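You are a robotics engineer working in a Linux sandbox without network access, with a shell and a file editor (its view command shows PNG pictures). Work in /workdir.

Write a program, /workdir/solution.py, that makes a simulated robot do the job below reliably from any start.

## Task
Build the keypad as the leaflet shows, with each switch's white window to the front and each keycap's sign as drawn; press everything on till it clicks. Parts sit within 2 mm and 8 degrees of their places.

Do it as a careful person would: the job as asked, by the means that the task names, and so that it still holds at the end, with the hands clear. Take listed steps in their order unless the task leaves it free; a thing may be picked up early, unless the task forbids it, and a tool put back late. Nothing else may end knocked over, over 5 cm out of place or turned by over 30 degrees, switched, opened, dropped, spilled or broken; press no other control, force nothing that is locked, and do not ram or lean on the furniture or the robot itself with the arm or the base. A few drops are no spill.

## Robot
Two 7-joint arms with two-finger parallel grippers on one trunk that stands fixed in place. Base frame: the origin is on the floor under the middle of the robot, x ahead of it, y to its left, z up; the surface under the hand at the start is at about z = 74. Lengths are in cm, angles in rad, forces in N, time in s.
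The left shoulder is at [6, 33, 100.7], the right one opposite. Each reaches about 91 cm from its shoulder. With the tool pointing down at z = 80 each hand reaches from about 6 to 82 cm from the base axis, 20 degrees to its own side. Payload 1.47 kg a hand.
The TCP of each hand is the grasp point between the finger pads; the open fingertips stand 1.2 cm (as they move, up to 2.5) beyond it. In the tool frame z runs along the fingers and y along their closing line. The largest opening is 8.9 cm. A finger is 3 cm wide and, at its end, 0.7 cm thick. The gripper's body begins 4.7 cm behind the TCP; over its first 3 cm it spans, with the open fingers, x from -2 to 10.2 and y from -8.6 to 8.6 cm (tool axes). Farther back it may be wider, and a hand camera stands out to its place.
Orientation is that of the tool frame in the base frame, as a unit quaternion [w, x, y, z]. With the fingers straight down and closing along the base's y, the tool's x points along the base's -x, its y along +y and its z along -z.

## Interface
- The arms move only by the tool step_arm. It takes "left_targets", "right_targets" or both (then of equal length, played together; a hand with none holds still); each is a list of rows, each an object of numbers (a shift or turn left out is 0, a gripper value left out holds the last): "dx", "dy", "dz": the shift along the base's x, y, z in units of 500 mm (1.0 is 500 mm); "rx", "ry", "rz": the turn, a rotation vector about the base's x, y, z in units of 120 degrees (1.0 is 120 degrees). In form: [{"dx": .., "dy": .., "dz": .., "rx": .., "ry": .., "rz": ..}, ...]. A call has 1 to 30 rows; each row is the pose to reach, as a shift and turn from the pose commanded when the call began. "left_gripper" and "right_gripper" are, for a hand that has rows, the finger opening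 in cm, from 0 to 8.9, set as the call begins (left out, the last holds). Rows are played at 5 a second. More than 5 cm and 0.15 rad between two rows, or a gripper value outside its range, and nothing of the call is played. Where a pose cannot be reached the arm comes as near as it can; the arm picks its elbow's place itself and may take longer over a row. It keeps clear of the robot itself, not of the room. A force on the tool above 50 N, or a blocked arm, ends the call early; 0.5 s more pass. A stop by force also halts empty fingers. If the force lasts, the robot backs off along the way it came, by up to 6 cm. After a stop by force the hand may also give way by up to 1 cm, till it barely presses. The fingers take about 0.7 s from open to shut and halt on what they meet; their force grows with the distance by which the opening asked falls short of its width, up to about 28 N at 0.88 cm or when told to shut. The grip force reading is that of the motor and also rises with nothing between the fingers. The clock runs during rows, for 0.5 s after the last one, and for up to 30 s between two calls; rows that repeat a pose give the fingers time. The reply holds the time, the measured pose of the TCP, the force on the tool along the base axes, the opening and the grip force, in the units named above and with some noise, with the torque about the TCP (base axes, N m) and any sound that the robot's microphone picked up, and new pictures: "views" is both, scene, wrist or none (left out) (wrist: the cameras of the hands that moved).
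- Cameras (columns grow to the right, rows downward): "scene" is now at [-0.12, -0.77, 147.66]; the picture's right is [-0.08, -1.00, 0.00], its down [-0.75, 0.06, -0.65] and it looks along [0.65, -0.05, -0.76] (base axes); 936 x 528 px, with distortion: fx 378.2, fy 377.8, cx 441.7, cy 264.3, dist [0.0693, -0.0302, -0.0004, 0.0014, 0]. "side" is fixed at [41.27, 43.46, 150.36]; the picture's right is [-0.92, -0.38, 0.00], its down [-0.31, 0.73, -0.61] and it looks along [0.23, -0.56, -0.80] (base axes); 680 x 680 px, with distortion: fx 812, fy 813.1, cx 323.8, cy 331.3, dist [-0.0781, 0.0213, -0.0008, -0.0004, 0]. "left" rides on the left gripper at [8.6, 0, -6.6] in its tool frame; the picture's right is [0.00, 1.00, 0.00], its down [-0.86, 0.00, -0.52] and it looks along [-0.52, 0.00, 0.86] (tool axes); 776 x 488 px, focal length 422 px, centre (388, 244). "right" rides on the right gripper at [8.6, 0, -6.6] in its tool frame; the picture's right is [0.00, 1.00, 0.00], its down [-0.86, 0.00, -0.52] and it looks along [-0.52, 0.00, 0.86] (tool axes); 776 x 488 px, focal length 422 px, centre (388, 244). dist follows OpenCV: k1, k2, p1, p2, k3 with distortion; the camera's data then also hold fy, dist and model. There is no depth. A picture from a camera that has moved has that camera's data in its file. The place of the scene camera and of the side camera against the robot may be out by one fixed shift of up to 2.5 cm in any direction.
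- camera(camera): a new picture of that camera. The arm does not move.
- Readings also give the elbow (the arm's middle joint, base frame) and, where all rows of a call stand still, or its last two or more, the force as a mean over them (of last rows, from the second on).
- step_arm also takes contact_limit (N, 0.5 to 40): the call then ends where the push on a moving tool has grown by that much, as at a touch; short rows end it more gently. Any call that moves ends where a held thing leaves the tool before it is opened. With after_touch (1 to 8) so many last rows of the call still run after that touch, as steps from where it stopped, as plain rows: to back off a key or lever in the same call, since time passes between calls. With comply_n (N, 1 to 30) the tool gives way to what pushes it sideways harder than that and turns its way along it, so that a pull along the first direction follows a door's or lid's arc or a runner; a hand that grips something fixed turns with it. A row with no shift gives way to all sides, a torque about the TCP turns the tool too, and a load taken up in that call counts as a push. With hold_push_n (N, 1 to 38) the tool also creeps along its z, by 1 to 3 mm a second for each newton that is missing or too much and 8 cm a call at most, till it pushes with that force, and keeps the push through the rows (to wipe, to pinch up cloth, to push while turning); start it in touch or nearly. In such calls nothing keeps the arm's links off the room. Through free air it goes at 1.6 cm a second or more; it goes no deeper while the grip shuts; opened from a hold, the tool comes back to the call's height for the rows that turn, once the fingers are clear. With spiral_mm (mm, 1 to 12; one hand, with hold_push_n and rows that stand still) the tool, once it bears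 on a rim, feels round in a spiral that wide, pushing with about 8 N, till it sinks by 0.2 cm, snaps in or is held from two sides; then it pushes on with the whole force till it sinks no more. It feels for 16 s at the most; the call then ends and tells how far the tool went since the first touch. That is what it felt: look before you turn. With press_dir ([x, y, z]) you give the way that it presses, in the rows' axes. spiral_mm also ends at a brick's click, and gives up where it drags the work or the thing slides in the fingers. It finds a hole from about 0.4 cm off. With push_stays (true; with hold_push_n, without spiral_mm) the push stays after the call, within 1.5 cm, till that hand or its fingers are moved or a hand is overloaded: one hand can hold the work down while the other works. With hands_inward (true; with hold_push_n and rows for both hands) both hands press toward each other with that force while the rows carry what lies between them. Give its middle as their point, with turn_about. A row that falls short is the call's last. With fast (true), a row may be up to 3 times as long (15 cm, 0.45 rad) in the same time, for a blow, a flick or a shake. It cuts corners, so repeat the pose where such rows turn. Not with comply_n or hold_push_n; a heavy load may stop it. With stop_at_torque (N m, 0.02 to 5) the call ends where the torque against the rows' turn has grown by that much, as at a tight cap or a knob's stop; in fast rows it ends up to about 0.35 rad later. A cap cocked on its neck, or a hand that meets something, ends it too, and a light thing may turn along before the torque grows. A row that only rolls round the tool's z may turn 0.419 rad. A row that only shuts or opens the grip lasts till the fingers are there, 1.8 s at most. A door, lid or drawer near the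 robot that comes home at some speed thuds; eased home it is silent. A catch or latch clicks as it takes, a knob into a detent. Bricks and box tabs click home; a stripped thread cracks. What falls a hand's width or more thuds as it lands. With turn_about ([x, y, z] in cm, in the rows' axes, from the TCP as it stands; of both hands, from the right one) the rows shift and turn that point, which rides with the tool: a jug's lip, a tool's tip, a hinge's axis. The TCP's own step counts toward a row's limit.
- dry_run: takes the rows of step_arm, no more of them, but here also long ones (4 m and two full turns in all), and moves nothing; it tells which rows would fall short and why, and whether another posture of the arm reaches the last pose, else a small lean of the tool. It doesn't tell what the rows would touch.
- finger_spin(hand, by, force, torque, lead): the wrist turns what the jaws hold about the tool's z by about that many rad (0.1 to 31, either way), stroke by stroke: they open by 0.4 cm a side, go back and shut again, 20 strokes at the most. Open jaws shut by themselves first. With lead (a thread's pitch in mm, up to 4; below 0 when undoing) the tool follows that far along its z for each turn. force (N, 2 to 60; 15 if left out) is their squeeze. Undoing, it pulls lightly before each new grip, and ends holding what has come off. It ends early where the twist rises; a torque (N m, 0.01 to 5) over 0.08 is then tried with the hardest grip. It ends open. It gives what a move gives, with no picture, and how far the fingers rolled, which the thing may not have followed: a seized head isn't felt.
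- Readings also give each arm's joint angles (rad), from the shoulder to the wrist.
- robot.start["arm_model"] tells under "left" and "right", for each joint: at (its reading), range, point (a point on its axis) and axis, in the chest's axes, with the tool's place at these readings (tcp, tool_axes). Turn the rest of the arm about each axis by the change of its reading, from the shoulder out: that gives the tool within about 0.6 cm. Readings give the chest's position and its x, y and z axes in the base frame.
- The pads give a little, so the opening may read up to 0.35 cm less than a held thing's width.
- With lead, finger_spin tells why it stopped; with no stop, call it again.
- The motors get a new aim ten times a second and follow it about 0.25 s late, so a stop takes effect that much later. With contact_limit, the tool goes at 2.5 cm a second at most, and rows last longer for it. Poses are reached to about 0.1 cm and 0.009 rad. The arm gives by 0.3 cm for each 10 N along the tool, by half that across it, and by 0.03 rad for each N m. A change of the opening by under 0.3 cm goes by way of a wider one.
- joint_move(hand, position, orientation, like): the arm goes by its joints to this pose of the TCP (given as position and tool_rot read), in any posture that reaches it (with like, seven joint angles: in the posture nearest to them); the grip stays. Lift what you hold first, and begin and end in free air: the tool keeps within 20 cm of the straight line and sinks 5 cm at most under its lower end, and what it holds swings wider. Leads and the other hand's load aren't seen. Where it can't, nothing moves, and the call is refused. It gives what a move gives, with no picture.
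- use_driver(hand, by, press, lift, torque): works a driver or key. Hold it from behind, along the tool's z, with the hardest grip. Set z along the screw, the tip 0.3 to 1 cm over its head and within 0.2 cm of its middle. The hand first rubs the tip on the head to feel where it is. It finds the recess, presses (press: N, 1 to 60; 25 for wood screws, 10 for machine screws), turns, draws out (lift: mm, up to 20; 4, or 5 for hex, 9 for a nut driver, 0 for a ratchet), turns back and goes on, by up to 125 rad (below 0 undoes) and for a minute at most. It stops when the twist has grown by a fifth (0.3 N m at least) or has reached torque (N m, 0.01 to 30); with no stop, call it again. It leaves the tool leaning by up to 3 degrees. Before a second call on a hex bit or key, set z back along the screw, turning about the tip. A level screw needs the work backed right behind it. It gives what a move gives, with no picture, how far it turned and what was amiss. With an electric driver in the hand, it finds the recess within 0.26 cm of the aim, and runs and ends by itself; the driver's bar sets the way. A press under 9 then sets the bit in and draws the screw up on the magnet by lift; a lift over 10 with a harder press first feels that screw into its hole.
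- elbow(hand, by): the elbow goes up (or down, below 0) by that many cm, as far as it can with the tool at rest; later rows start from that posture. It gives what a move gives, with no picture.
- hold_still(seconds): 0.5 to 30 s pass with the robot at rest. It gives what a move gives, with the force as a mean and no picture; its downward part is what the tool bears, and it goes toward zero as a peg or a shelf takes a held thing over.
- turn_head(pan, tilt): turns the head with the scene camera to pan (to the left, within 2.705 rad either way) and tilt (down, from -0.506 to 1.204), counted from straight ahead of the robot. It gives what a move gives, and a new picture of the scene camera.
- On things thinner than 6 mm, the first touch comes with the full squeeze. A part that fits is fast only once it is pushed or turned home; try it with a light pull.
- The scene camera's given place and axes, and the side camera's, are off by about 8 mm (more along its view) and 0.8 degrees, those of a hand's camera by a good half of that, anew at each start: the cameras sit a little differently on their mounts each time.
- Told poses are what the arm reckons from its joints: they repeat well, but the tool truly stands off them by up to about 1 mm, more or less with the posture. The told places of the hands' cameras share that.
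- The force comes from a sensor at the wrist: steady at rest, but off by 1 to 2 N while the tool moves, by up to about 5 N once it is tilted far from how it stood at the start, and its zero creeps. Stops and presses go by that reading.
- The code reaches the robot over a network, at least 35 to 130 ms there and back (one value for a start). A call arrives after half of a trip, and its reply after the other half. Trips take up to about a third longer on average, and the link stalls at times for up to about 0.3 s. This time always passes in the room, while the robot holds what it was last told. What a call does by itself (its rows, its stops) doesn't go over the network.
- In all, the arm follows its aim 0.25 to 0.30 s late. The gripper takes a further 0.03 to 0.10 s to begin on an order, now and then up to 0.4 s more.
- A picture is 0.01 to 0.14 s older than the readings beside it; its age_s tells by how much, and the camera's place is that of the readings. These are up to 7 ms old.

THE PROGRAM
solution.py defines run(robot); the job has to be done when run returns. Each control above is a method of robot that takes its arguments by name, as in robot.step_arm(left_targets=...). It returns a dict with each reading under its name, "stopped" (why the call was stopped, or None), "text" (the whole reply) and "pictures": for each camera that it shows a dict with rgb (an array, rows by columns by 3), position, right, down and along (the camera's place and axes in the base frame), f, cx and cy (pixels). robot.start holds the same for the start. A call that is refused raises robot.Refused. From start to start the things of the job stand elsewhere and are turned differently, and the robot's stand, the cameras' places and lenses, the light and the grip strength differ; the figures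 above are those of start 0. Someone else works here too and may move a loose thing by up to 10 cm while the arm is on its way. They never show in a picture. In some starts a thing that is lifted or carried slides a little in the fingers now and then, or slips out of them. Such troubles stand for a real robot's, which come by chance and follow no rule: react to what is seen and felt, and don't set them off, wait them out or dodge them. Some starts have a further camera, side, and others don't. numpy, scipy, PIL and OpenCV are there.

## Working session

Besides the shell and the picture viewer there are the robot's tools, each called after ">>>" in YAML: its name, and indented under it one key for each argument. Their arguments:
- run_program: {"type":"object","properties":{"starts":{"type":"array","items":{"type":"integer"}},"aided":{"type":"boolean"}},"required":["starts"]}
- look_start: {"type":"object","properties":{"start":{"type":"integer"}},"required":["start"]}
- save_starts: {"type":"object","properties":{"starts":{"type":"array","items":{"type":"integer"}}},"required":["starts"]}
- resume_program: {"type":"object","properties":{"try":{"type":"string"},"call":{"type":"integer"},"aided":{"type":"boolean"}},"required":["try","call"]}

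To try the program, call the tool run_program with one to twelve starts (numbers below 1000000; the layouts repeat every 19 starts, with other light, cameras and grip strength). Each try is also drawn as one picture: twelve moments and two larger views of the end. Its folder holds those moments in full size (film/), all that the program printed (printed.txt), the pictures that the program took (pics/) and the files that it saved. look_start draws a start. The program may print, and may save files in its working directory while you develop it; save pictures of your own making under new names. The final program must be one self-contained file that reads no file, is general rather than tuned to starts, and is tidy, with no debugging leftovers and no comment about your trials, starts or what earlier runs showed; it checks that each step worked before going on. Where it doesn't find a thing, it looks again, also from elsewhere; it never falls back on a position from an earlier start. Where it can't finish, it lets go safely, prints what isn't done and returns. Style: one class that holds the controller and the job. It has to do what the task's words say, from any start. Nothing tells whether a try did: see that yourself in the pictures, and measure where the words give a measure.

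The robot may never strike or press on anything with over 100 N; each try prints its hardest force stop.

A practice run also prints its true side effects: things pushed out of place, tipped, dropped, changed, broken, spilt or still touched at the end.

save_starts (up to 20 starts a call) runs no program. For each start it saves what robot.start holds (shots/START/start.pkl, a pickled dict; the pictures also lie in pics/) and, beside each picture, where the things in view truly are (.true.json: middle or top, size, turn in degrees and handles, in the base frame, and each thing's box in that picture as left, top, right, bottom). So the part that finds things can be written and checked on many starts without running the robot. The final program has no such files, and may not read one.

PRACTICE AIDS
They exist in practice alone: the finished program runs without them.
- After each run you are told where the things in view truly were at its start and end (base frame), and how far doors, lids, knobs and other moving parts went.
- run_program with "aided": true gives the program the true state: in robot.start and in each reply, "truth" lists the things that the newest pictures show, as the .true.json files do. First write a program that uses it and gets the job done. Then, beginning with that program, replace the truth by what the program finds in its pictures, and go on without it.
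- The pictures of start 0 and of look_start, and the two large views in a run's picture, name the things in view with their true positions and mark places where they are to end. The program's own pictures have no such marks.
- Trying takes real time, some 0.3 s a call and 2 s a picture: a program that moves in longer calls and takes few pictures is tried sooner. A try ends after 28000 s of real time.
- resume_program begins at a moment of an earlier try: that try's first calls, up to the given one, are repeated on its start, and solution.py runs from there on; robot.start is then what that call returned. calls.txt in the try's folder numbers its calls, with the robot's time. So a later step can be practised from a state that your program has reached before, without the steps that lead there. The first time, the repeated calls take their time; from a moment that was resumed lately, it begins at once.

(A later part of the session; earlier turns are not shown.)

```bash
cd /workdir && ls && cat build.sh && wc -l src/* && cat src/a_geometry.py src/b_parts.py
```

```text
__pycache__
ba0.pkl
ba0.py
ba1.pkl
ba1.py
build.sh
cal17.pkl
cals.pkl
dev.py
g_body.pkl
kin.py
lib.py
pics
runs
shots
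sol.py
solution.py
src
start0
t_body.py
t_cal.py
t_col.py
t_find.py
t_mat.py
t_own.py
t_parts.py
t_st.py
tools.py
v
vdev.py
#!/bin/sh
cd /workdir && cat src/[a-z]_*.py > sol.py
  131 src/a_geometry.py
  133 src/b_parts.py
  163 src/c_vision.py
  120 src/d_finding.py
  547 total
"""Builds the keypad of the leaflet: switches, screen, two rows of keycaps, knobs.

Every part has a small polygon model.  The hand cameras find a part by comparing drawn models
with the picture and measure its pose by fitting the model's edges.  A planner picks the hand
and the grasp that suit both the part's pose and its seat, and each part is pressed till it clicks.
Lengths are in cm, forces in N, angles in rad; a pose is a 4 x 4 matrix.
"""
from itertools import product
from types import SimpleNamespace as Record

import cv2
import numpy as np
from scipy import ndimage
from scipy.spatial import ConvexHull
from scipy.spatial.transform import Rotation

X, Y, Z = np.eye(3)
DEG = np.pi / 180


# ---------------------------------------------------------------- poses

def shift(at):
    pose = np.eye(4)
    pose[:3, 3] = at
    return pose


def turn(vector):
    pose = np.eye(4)
    pose[:3, :3] = cv2.Rodrigues(np.asarray(vector, float))[0]
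    return pose


def inverse(pose):
    return np.linalg.inv(pose)


def moved(pose, points):
    return np.asarray(points) @ pose[:3, :3].T + pose[:3, 3]


def origin(pose):
    return pose[:3, 3]


def placed(pose, at):
    """The pose's orientation at another position."""
    return shift(at - origin(pose)) @ pose


def nudged(pose, step):
    """The pose shifted by step[:3] and turned about its own origin by step[3:]."""
    return placed(turn(step[3:6]) @ pose, origin(pose) + step[:3])


def difference(start, goal):
    """The step that nudges one pose into the other."""
    spin = Rotation.from_matrix(goal[:3, :3] @ start[:3, :3].T).as_rotvec()
    return np.r_[origin(goal) - origin(start), spin]


def length(vectors):
    return np.linalg.norm(vectors, axis=-1)


def unit(vectors):
    return vectors / (length(vectors)[..., None] + 1e-9)


def tilt(pose):
    return np.arccos(np.clip(pose[2, 2], -1, 1))


def grid(*axes):
    return np.stack(np.meshgrid(*axes, indexing="ij"), -1).reshape(-1, len(axes))


# ---------------------------------------------------------------- models

def outline(half_x, half_y, z, radius=0.0, x=0.0, y=0.0, steps=3):
    """A level rectangle with rounded corners."""
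    corners = []
    for k, (sx, sy) in enumerate([(1, 1), (-1, 1), (-1, -1), (1, -1)]):
        for angle in np.linspace(k, k + 1, steps + 1 if radius else 1) * np.pi / 2:
            corners.append([x + sx * (half_x - radius) + radius * np.cos(angle),
                            y + sy * (half_y - radius) + radius * np.sin(angle), z])
    return np.array(corners)


def circle(radius, z, x=0.0, y=0.0, sides=20):
    angles = np.arange(sides) * 2 * np.pi / sides
    return np.c_[x + radius * np.cos(angles), y + radius * np.sin(angles), np.full(sides, z)]


def solid(low, high, colour, marks=(), side=None):
    """The faces between two outlines, then flat marks on them: (corners, colour, group)."""
    walls = [np.array([low[k - 1], low[k], high[k], high[k - 1]]) for k in range(len(low))]
    return ([(low, colour, "under"), (high, colour, "top")]
            + [(wall, side or colour, "side") for wall in walls]
            + [(np.array(corners), paint, "mark") for corners, paint in marks])


def prism(ring, height, colour, marks=(), side=None):
    return solid(ring, ring + height * Z, colour, marks, side)


def model(*solids, spacing=0.12):
    """Joins convex solids that are stacked along z and samples their edges."""
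    groups, faces, samples = {}, [], []
    for number, pieces in enumerate(solids):
        middle = np.vstack([pieces[0][0], pieces[1][0]]).mean(0)
        for corners, colour, name in pieces:
            group = groups.setdefault((colour, name, number), len(groups))
            centre, following = corners.mean(0), np.roll(corners, -1, 0)
            normal = unit(np.cross(corners - centre, following - centre).sum(0))
            for a, b in zip(corners, following):
                count = max(1, round(length(b - a) / spacing))
                samples += [(a + (b - a) * (k + 0.5) / count, unit(b - a), len(faces),
                             min(1.0, length(b - a) / spacing)) for k in range(count)]
            faces.append((corners, centre, normal * np.sign(normal @ (centre - middle)),
                          group, middle[2]))
    rings, centres, normals, group, level = zip(*faces)
    spots, tangents, face, weight = map(np.array, zip(*samples))
    points, ends = np.vstack(rings), np.cumsum([len(ring) for ring in rings])
    return Record(points=points, spans=list(zip(np.r_[0, ends[:-1]], ends)),
                  centres=np.array(centres), normals=np.array(normals), group=np.array(group),
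                  level=np.array(level), colours=np.array([key[0] for key in groups], float),
                  spots=spots, tangents=tangents, face=face, weight=weight,
                  middle=(points.min(0) + points.max(0)) / 2,
                  radius=length(np.ptp(points, axis=0)) / 2)


# ---------------------------------------------------------------- the kit
# A part's x points to the back of the keypad, its y to the left and its z up.

WHITE, BLACK, STEEL = (205, 200, 190), (30, 28, 28), (150, 150, 148)
MAT_BLUE, BOARD_BLUE, STEM_RED = (108, 135, 158), (32, 62, 130), (160, 42, 35)

PLAY = [[(-0.355, 0.48), (-0.355, -0.48), (0.48, 0)]]
FORWARD = [[(-0.51, 0.42), (-0.51, -0.42), (0.02, 0)], [(0, 0.42), (0, -0.42), (0.52, 0)]]
EJECT = [[(-0.475, -0.1), (0.475, -0.1), (0, 0.47)],
         [(-0.475, -0.42), (0.475, -0.42), (0.475, -0.22), (-0.475, -0.22)]]
SKIP = [[(-0.42, 0.4), (-0.42, -0.4), (0.23, 0)],
        [(0.26, -0.4), (0.445, -0.4), (0.445, 0.4), (0.26, 0.4)]]
ARROW = [[(-0.43, 0), (0.43, 0), (0, 0.51)],
         [(-0.145, -0.5), (0.145, -0.5), (0.145, 0), (-0.145, 0)]]

# The leaflet's keycaps, back row then front row, from the left: colour, sign, its way, ink.
KEYCAPS = {"blue keycap": ((35, 68, 130), FORWARD, -1, WHITE),
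           "green keycap": ((42, 122, 55), PLAY, 1, WHITE),
           "purple keycap": ((92, 48, 135), FORWARD, 1, WHITE),
           "red keycap": ((165, 42, 36), EJECT, 1, WHITE),
           "white keycap": ((190, 185, 175), SKIP, -1, BLACK),
           "yellow keycap": ((195, 158, 30), SKIP, 1, BLACK),
           "orange keycap": ((200, 105, 30), ARROW, -1, WHITE),
           "pink keycap": ((190, 105, 140), ARROW, 1, BLACK)}
HOLES = list(product((0.2, -3.8), (4.8, 2.7, 0.6, -1.5)))
SHAFTS = [(0.2, -4.8), (-3.8, -4.8)]
SCREEN_PLACE = (4.105, 1.655)
POCKETS = list(product((3.0, -3.0), (4.8, 1.6, -1.6, -4.8)))
BODY_HEIGHT, TRAY_HEIGHT, MAT_HEIGHT, RAIL_HEIGHT = 1.7, 1.0, 0.7, 0.4


def body_model():
    grey, dark = (62, 64, 72), (15, 25, 15)
    marks = [(outline(0.722, 0.722, 0, 0, x, y), dark) for x, y in HOLES]
    marks += [(outline(1.215, 2.22, 0, 0, *SCREEN_PLACE), WHITE),
              (outline(1.115, 2.12, 0, 0, *SCREEN_PLACE), grey),
              (outline(0.27, 0.72, 0, 0, SCREEN_PLACE[0] + 0.595, SCREEN_PLACE[1]), dark)]
    shafts = [piece for x, y in SHAFTS for piece in (prism(circle(0.585, 0, x, y, 6), 0.23, STEEL),
                                                     prism(circle(0.3, 0.23, x, y, 12), 1.02, STEEL))]
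    return model(prism(outline(6.0, 6.8, -1.5, 0.65), 1.5, grey, marks, side=(45, 55, 70)),
                 *shafts, spacing=0.2)


def switch_model():
    def square(half, z):
        return outline(half, half, z, 0.06, steps=1)

    window = [(outline(0.17, 0.415, 0.65, 0, x=-0.535), WHITE),
              ([(-0.705, -0.415, 0.65), (-0.705, 0.415, 0.65), (-0.72, 0.415, 0.25),
                (-0.72, -0.415, 0.25)], WHITE)]
    cross = [(outline(*halves, 1.02), (115, 32, 28)) for halves in ((0.19, 0.06), (0.06, 0.19))]
    return model(prism(circle(0.19, -0.8, sides=8), 0.3, BLACK),
                 solid(square(0.6, -0.5), square(0.7, -0.3), BLACK),
                 prism(square(0.7, -0.3), 0.3, BLACK),
                 prism(square(0.785, 0), 0.03, BLACK),
                 solid(square(0.72, 0.03), outline(0.667, 0.638, 0.65, 0.06, steps=1), BLACK, window),
                 prism(square(0.3, 0.65), 0.28, STEM_RED),
                 solid(square(0.3, 0.93), square(0.23, 1.02), STEM_RED, cross), spacing=0.08)


def keycap_model(colour, sign, way, ink):
    shoulder = outline(0.865, 0.865, 1.0, 0.14, steps=2)
    marks = [([(way * up, -way * right, 1.055) for right, up in piece], ink) for piece in sign]
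    return model(solid(outline(0.89, 0.89, 0, 0.14, steps=2), shoulder, colour),
                 solid(shoulder, outline(0.81, 0.81, 1.055, 0.1, steps=2), colour, marks), spacing=0.08)


def screen_model():
    shoulder = outline(1.0, 2.0, 0.96, 0.11, steps=2)
    marks = [(outline(0.52, 1.645, 1.0, 0, x=-0.237), BLACK)]
    marks += [(circle(0.11, 1.0, 0.615, y, 8), STEEL) for y in (-0.45, -0.15, 0.15, 0.45)]
    return model(prism(outline(0.25, 0.7, -0.7, 0, x=0.595), 0.7, BLACK),
                 solid(shoulder - 0.96 * Z, shoulder, BOARD_BLUE),
                 solid(shoulder, outline(0.96, 1.96, 1.0, 0.11, steps=2), BOARD_BLUE, marks), spacing=0.1)


BODY = body_model()
TRAY = model(prism(outline(4.6, 6.5, -TRAY_HEIGHT, 0.4), TRAY_HEIGHT, WHITE,
                   [(outline(0.735, 0.735, 0, 0, x, y), (70, 72, 75)) for x, y in POCKETS]), spacing=0.2)
HOLDER = model(prism(outline(1.2, 2.2, -0.95, 0.2), 0.95, WHITE,
                     [(outline(0.27, 0.73, 0, 0, x=0.59), (80, 80, 80))]))
SWITCH, SCREEN = switch_model(), screen_model()
KNOB = model(prism(circle(1.1, 0), 1.47, STEEL, side=(100, 110, 120)), spacing=0.1)

# A finger's z points outward from its pad and its y from the tip toward the wrist.
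FINGER = model(prism(outline(1.46, 1.91, 0, 0.3, y=2.045), 0.21, BLACK),
               prism(outline(1.5, 2.13, 0.21, 0.28, y=2.13), 0.51, BLACK),
               prism(outline(0.75, 2.65, 0.72, 0.7, y=3.35), 0.69, BLACK), spacing=0.2)
KNUCKLE = model(prism(outline(1.5, 1.7, 0.2, y=5.8), 1.9, BLACK),
                solid(outline(1.5, 1.4, 2.1, y=6.1), outline(1.5, 0.2, 5.0, y=7.3), BLACK), spacing=1.0)


def tip_depth(width):
    """How far the fingertips stand beyond the TCP at this opening."""
    return 2.46 - 5.83 + np.sqrt(5.83 ** 2 - (width / 2 - 0.8) ** 2)


def finger_poses(width):
    one = shift([0, width / 2, tip_depth(width)]) @ turn(-90 * DEG * X)
    return [one, turn(np.pi * Z) @ one]


def lying(shape, down):
    """The model's pose on level ground, over the origin, with that direction downward."""
    axis = np.cross(down, -Z)
    pose = turn(np.arccos(np.clip(-down[2], -1, 1)) * (unit(axis) if length(axis) > 1e-4 else X))
    return shift([*-moved(pose, shape.middle)[:2], -moved(pose, shape.points)[:, 2].min()]) @ pose


def stable_poses(shape):
    """All ways in which the model can lie."""
    points = shape.points - shape.centres.mean(0) * Z * 0.5 - shape.middle * Z * 0.5
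    downs = []
    for *down, offset in sorted(ConvexHull(points).equations.tolist(), key=lambda face: -face[3]):
        rocked = unit(np.array(down) + 0.04 * grid(*[(-1, 0, 1)] * 3))
        steady = (rocked @ points.T).max(1).min() > -offset - 1e-3
        if steady and all(other @ down < 0.96 for other in downs):
            downs.append(np.array(down))
    return [lying(shape, down) for down in downs]


def kind_of(name, shape, colour, count, usual, others=None, **more):
    return Record(name=name, shape=shape, colour=np.array(colour, float), count=count, usual=usual,
                  others=others or stable_poses(shape), **more)


KINDS = [kind_of("switch", SWITCH, STEM_RED, 8, [np.eye(4)]),
         kind_of("screen", SCREEN, BOARD_BLUE, 1,
                 [lying(SCREEN, -np.array([np.sin(a), 0, np.cos(a)])) for a in (0, 0.45, 0.8)]),
         *(kind_of(name, keycap_model(*look), look[0], 1, [np.eye(4)]) for name, look in KEYCAPS.items()),
         kind_of("knob", KNOB, STEEL, 2, [np.eye(4)], [lying(KNOB, X)])]
```

```bash
cd /workdir && cat src/c_vision.py src/d_finding.py
```

```text
# ---------------------------------------------------------------- pictures
# A view is a picture with its camera: rgb, focal length f, centre, pose, and the fingers in it.

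EDGE_WEIGHT = 0.1


def pixels(view, points):
    """Projects points that are given in the camera's own frame."""
    return points[..., :2] / np.maximum(points[..., 2:], 0.3) * view.f + view.centre


def project(view, points):
    return pixels(view, moved(inverse(view.pose), points))


def on_level(view, spots, z):
    """Where the rays through these pixels meet the height z."""
    flat = (np.asarray(spots, float) - view.centre) / view.f
    rays = np.concatenate([flat, np.ones_like(flat[..., :1])], -1) @ view.pose[:3, :3].T
    return origin(view.pose) + rays * (z - view.pose[2, 3]) / np.minimum(rays[..., 2:], -0.05)


def sample(image, spots, method=cv2.INTER_LINEAR):
    return cv2.remap(image, spots.astype("f4"), None, method, borderMode=cv2.BORDER_REPLICATE)


def paint(canvas, view, shape, pose, values, zoom=1):
    """Draws a model, posed in the camera's frame, with one value for each face."""
    eye = origin(inverse(pose))
    spots = (pixels(view, moved(pose, shape.points)) + 0.5) * zoom - 0.5
    spots = np.round(np.clip(spots, -3e4, 3e4) * 16).astype("i4")
    facing = ((eye - shape.centres) * shape.normals).sum(1) > 0
    order = np.argsort(-abs(shape.level - eye[2]), kind="stable")
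    for k in order[facing[order]]:
        cv2.fillConvexPoly(canvas, spots[slice(*shape.spans[k])], values[k], shift=4)


def cover(view, things):
    """The pixels that posed models take up, with a margin."""
    mask = np.zeros(view.rgb.shape[:2], "u1")
    for shape, pose in things:
        paint(mask, view, shape, inverse(view.pose) @ pose, [1] * len(shape.spans))
    return cv2.dilate(mask, np.ones((7, 7), "u1"))


def edge_profiles(view, things, pose, reach):
    """Samples the visible edges of a group of models and reads the picture across each.

    Returns the samples in the group's frame, their pixels, normals and weights, and how much
    the picture looks like that edge at each half pixel within the reach.
    """
    height, width = view.hidden.shape
    labels = np.zeros((2 * height, 2 * width), "i4")
    firsts = np.cumsum([1] + [len(shape.colours) for shape, _ in things])
    depths = [-length(origin(pose @ own)) for _, own in things[1:]]
    rows = []
    for k in [0, *(1 + np.argsort(depths))]:
        shape, own = things[k]
        here = pose @ own
        paint(labels, view, shape, here, (firsts[k] + shape.group).tolist(), 2)
        rays = unit(origin(inverse(here)) - shape.centres)
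        front = ((rays * shape.normals).sum(1) > 0.03)[shape.face]
        face = shape.face[front]
        rows.append((moved(own, shape.spots[front]), shape.tangents[front] @ own[:3, :3].T,
                     moved(own, shape.centres[face]), firsts[k] + shape.group[face],
                     shape.weight[front]))
    points, tangents, centres, label, weight = map(np.concatenate, zip(*rows))
    spots = pixels(view, moved(pose, points))
    along = unit(pixels(view, moved(pose, points + 0.01 * tangents)) - spots)
    normals = along[:, ::-1] * [1, -1]
    normals *= np.sign(((spots - pixels(view, moved(pose, centres))) * normals).sum(1))[:, None]

    def look_up(image, at, zoom):
        column, row = np.clip((at + 0.5) * zoom, 0, np.array(image.shape[::-1]) - 1).astype(int).T
        return image[row, column]

    within, inner, outer, beyond = (look_up(labels, spots + side * normals, 2)
                                    for side in (-3.0, -0.8, 1.0, 3.0))
    colours = np.vstack([np.zeros(3)] + [shape.colours for shape, _ in things])
    contrast = colours[inner] - colours[outer]
    crease = (outer > 0) & (length(contrast) < 35)
    keep = ((inner == label) & (outer != label) & (look_up(view.hidden, spots, 1) == 0)
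            & (~crease | (within == inner) & (beyond == outer))
            & (spots > 4).all(1) & (spots < [width - 5, height - 5]).all(1))
    if keep.sum() < 12:
        return None
    weight = weight * np.where(crease, 0.15, np.where(outer > 0, 1.0, 0.7))
    points, spots, along, normals, contrast, known, weight = (
        a[keep] for a in (points, spots, along, normals, contrast, (outer > 0) & ~crease, weight))
    steps = np.arange(-2 * reach - 3, 2 * reach + 4) / 2
    lines = spots[:, None] + steps[:, None] * normals[:, None]
    seen = sum(sample(view.rgb, lines + k * along[:, None]) for k in (-1, 0, 1)) / 3
    slope = seen[:, 1:-5] + seen[:, 2:-4] - seen[:, 4:-2] - seen[:, 5:-1]
    slope /= 25 + 0.5 * ndimage.uniform_filter1d(seen.mean(2), 9, axis=1)[:, 3:-3, None]
    response = np.where(known[:, None], (slope * unit(contrast)[:, None]).sum(2), length(slope))
    return points, spots, normals, weight, response


def edge_targets(view, things, pose, reach):
    """Pairs edge samples with the edges of the picture; a wide reach first slides all together."""
    profiles = edge_profiles(view, things, pose, reach)
    if profiles is None:
        return np.zeros((0, 3)), np.zeros((0, 2)), np.zeros((0, 2)), np.zeros(0), np.zeros(0)
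    points, spots, normals, weight, response = profiles
    steps = np.arange(-2 * reach, 2 * reach + 1) / 2
    rows = np.arange(len(spots))
    expected = np.zeros(len(spots))
    if reach > 3:
        slides = grid(*[np.arange(1 - reach, reach)] * 2)
        slides = slides[length(slides) <= reach - 1]
        index = np.round(2 * (slides @ normals.T + reach)).astype(int)
        score = np.tanh(np.maximum(response, 0))[rows, index] @ weight
        expected = normals @ slides[np.argmax(score * (1 - 0.1 * length(slides) / reach))]
    peaks = (response[:, 1:-1] >= response[:, :-2]) & (response[:, 1:-1] > response[:, 2:])
    near = np.exp(-0.5 * ((steps[1:-1] - expected[:, None]) / min(reach * 0.6, 2.5)) ** 2)
    best = 1 + np.argmax(peaks * response[:, 1:-1] * near, axis=1)
    before, top, after = (response[rows, best + k] for k in (-1, 0, 1))
    offset = steps[best] + np.clip(0.25 * (after - before) / (2 * top - before - after + 1e-6), -1, 1)
    trust = peaks[rows, best - 1] * np.clip((top - 0.15) / 0.35, 0, 1)
    return points, spots + offset[:, None] * normals, normals, weight, trust


def align(sightings, poses_of, sigmas, reaches):
    """Finds the parameters for which the models' edges lie on those of the pictures.

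    A sighting is a view and a group of models, and poses_of gives each group's pose in its
    camera's frame.  The sigmas say how far from zero the parameters may be.  Returns the
    parameters and, for each sighting, the share of its edges that fit.
    """
    sigmas = np.asarray(sigmas, float)
    x = np.zeros(len(sigmas))
    for reach in reaches:
        pairs = [edge_targets(*sighting, pose, reach) for sighting, pose in zip(sightings, poses_of(x))]

        def misses(x):
            return [((pixels(view, moved(pose, points)) - targets) * normals).sum(1)
                    for (view, _), pose, (points, targets, normals, _, _)
                    in zip(sightings, poses_of(x), pairs)]

        weight = np.concatenate([pair[3] * pair[4] for pair in pairs]) * EDGE_WEIGHT
        for scale in (reach, reach / 2, 1.0, 0.6):
            miss = np.concatenate(misses(x))
            slopes = np.array([np.concatenate(misses(x + step)) - miss
                               for step in 1e-4 * np.eye(len(x))]) / 1e-4
            weighted = slopes * weight / (1 + (miss / scale) ** 2)
            x = x - np.linalg.solve(weighted @ slopes.T + np.diag(sigmas ** -2),
                                    weighted @ miss + x / sigmas ** 2)
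    return x, [pair[3] @ (pair[4] * (abs(miss) < 0.9)) / max(pair[3].sum(), 15)
               for miss, pair in zip(misses(x), pairs)]


def fit(views, things, pose, sigmas, reaches=(6, 3, 2), axes=np.eye(4)):
    """Refines a pose from pictures.  Its sigmas are for shifts along and turns about the axes."""
    cameras = [inverse(view.pose) for view in views]

    def pose_of(x):
        return nudged(pose, (x.reshape(2, 3) @ axes[:3, :3].T).ravel())

    x, shares = align([(view, things) for view in views],
                      lambda x: [camera @ pose_of(x) for camera in cameras], sigmas, reaches)
    return pose_of(x), min(shares)


# ---------------------------------------------------------------- finding things

def overhead(view, centre, half, density):
    """The picture as a camera at the same place would see it looking straight down."""
    size = 2 * int(half * density) + 1
    top = Record(pose=placed(turn(np.pi * X), origin(view.pose)), centre=np.zeros(2),
                 f=density * (view.pose[2, 3] - centre[2]))
    top.centre = size // 2 - project(top, centre)
    spots = grid(np.arange(size), np.arange(size))[:, ::-1].reshape(size, size, 2)
    spots = project(view, on_level(top, spots, centre[2]))
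    blur = 0.4 * view.f / length(centre - origin(view.pose)) / density
    top.rgb = sample(cv2.GaussianBlur(view.rgb, (0, 0), max(blur, 0.3)), spots)
    top.hidden = cv2.remap(view.hidden, spots.astype("f4"), None, cv2.INTER_NEAREST, borderValue=1)
    return top


def search(view, things, seeds, radius):
    """Slides each seed pose over the picture; returns (likeness, pose), the likeliest first."""
    shape = things[0][0]
    centre = moved(seeds[0], shape.middle)
    density = 12 / np.sqrt(shape.radius)
    ray = unit(centre - origin(view.pose))
    top = overhead(view, centre, radius + shape.radius / max(-ray[2], 0.4) + 0.5, density)
    if top.hidden.mean() > 0.9:
        return []
    ground = np.median(top.rgb[top.hidden == 0], axis=0)
    top.rgb[top.hidden > 0] = ground
    spots = np.vstack([project(top, moved(seed, shape.points)) for seed in seeds])
    reach = int(radius * density)
    low = np.maximum(spots.min(0) - 2, reach).astype(int)
    high = np.minimum(spots.max(0) + 4, len(top.rgb) - reach).astype(int)
    window = top.rgb[low[1] - reach:high[1] + reach, low[0] - reach:high[0] + reach]
    frame, camera = Record(f=top.f, centre=top.centre - low), inverse(top.pose)
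    blank = np.tile(ground, (*(2 * (high - low))[::-1], 1))
    found = []
    for seed in seeds:
        canvas = blank.copy()
        for piece, own in things:
            light = 0.72 + 0.28 * (piece.normals @ (seed @ own)[2, :3])
            paint(canvas, frame, piece, camera @ seed @ own,
                  (piece.colours[piece.group] * light[:, None]).tolist(), 2)
        template = cv2.resize(canvas, None, fx=0.5, fy=0.5, interpolation=cv2.INTER_AREA)
        _, likeness, _, spot = cv2.minMaxLoc(cv2.matchTemplate(window, template, cv2.TM_CCOEFF_NORMED))
        found.append((likeness, shift([(spot[0] - reach) / density, (reach - spot[1]) / density, 0]) @ seed))
    return sorted(found, key=lambda match: -match[0])


def recognise(view, things, seeds, radius, sigmas):
    """The best of the likeliest seeds once their edges are fitted: its score and its pose."""
    tried, best = [], (0.0, seeds[0])
    matches = search(view, things, seeds, radius)
    for likeness, pose in matches:
        if len(tried) == 3 or likeness < max(0.3, matches[0][0] - 0.12):
            break
        if all(length(difference(pose, other)[3:]) > 0.6 for other in tried):
            tried.append(pose)
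            pose, share = fit([view], things, pose, sigmas, (4, 3, 2))
            best = max(best, (np.sqrt(likeness * share), pose), key=lambda match: match[0])
    return best


def turned_about(poses, at, steps=24):
    return [shift(at) @ turn(2 * np.pi * k / steps * Z) @ pose for pose in poses for k in range(steps)]


def hue(rgb):
    shade = np.log(rgb + 20.0)
    return shade - shade.mean(-1, keepdims=True)


def blobs(top, colour, size, count):
    """The middles of the patches of about this colour and size that stand out from the ground."""
    ground = cv2.medianBlur(np.clip(top.rgb, 0, 255).astype("u1"), 31)
    apart = length(np.log(top.rgb + 20.0) - np.log(ground + 20.0))
    apart += 2 * length(hue(top.rgb) - hue(ground))
    unlike = length(hue(top.rgb) - hue(colour)) / (0.08 + 0.25 * length(hue(colour)))
    dark = np.clip(np.log(0.4 * colour.sum() / (top.rgb.sum(2) + 1)), 0, None) / 0.2
    like = np.exp(-0.5 * (unlike ** 2 + dark ** 2)) * np.clip(apart / 0.4, 0, 1) * (top.hidden == 0)
    like = cv2.GaussianBlur(like, (0, 0), size)
    like -= cv2.GaussianBlur(like, (0, 0), 2 * size)
    rows, columns = np.nonzero((like == ndimage.maximum_filter(like, int(5 * size))) & (like > 0.04))
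    order = np.argsort(-like[rows, columns])[:count]
    return np.c_[columns, rows][order]


def fingers_in(view):
    """The robot's own fingers as a sighting, without the linkage that half hides them."""
    bare = Record(**vars(view))
    bare.hidden = cover(view, [(KNUCKLE, view.tool @ pose) for pose in finger_poses(view.width)])
    return bare, [(FINGER, pose) for pose in finger_poses(view.width)]


def mount_from_fingers(view):
    """A first estimate of how far the camera sits from its told place, from its own fingers."""
    sighting, told = fingers_in(view), inverse(view.told) @ view.tool
    results = []
    for ahead in np.arange(-1.6, 1.7, 0.4):
        x, shares = align([sighting], lambda x: [shift(-x - ahead * Z) @ told], [0.6, 0.6, 0.3],
                          (50, 10, 4))
        results.append((shares[0], np.r_[x + ahead * Z, 0, 0, 0]))
    return max(results, key=lambda result: result[0])[1]


def calibrate(views, mount, body):
    """Fits the camera's mounting error and the body's pose to the body and fingers in the views."""
    count = len(views)

    def poses_of(x):
        cameras = [inverse(view.told @ nudged(np.eye(4), mount + x[:6])) for view in views]
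        slack = x[12:].reshape(count, 4)
        return ([camera @ shift(off[:3]) @ nudged(body, x[6:12]) for camera, off in zip(cameras, slack)]
                + [camera @ view.tool @ shift(off[3] * Y)
                   for camera, view, off in zip(cameras, views, slack)])

    sightings = [(view, [(BODY, np.eye(4))]) for view in views] + [fingers_in(view) for view in views]
    sigmas = [0.3] * 3 + [0.012] * 3 + [0.6] * 3 + [0.001, 0.001, 0.03] + [0.04, 0.04, 0.04, 0.06] * count
    x, shares = align(sightings, poses_of, sigmas, (20, 10, 5, 3, 2))
    return mount + x[:6], nudged(body, x[6:12]), np.array(shares)
```

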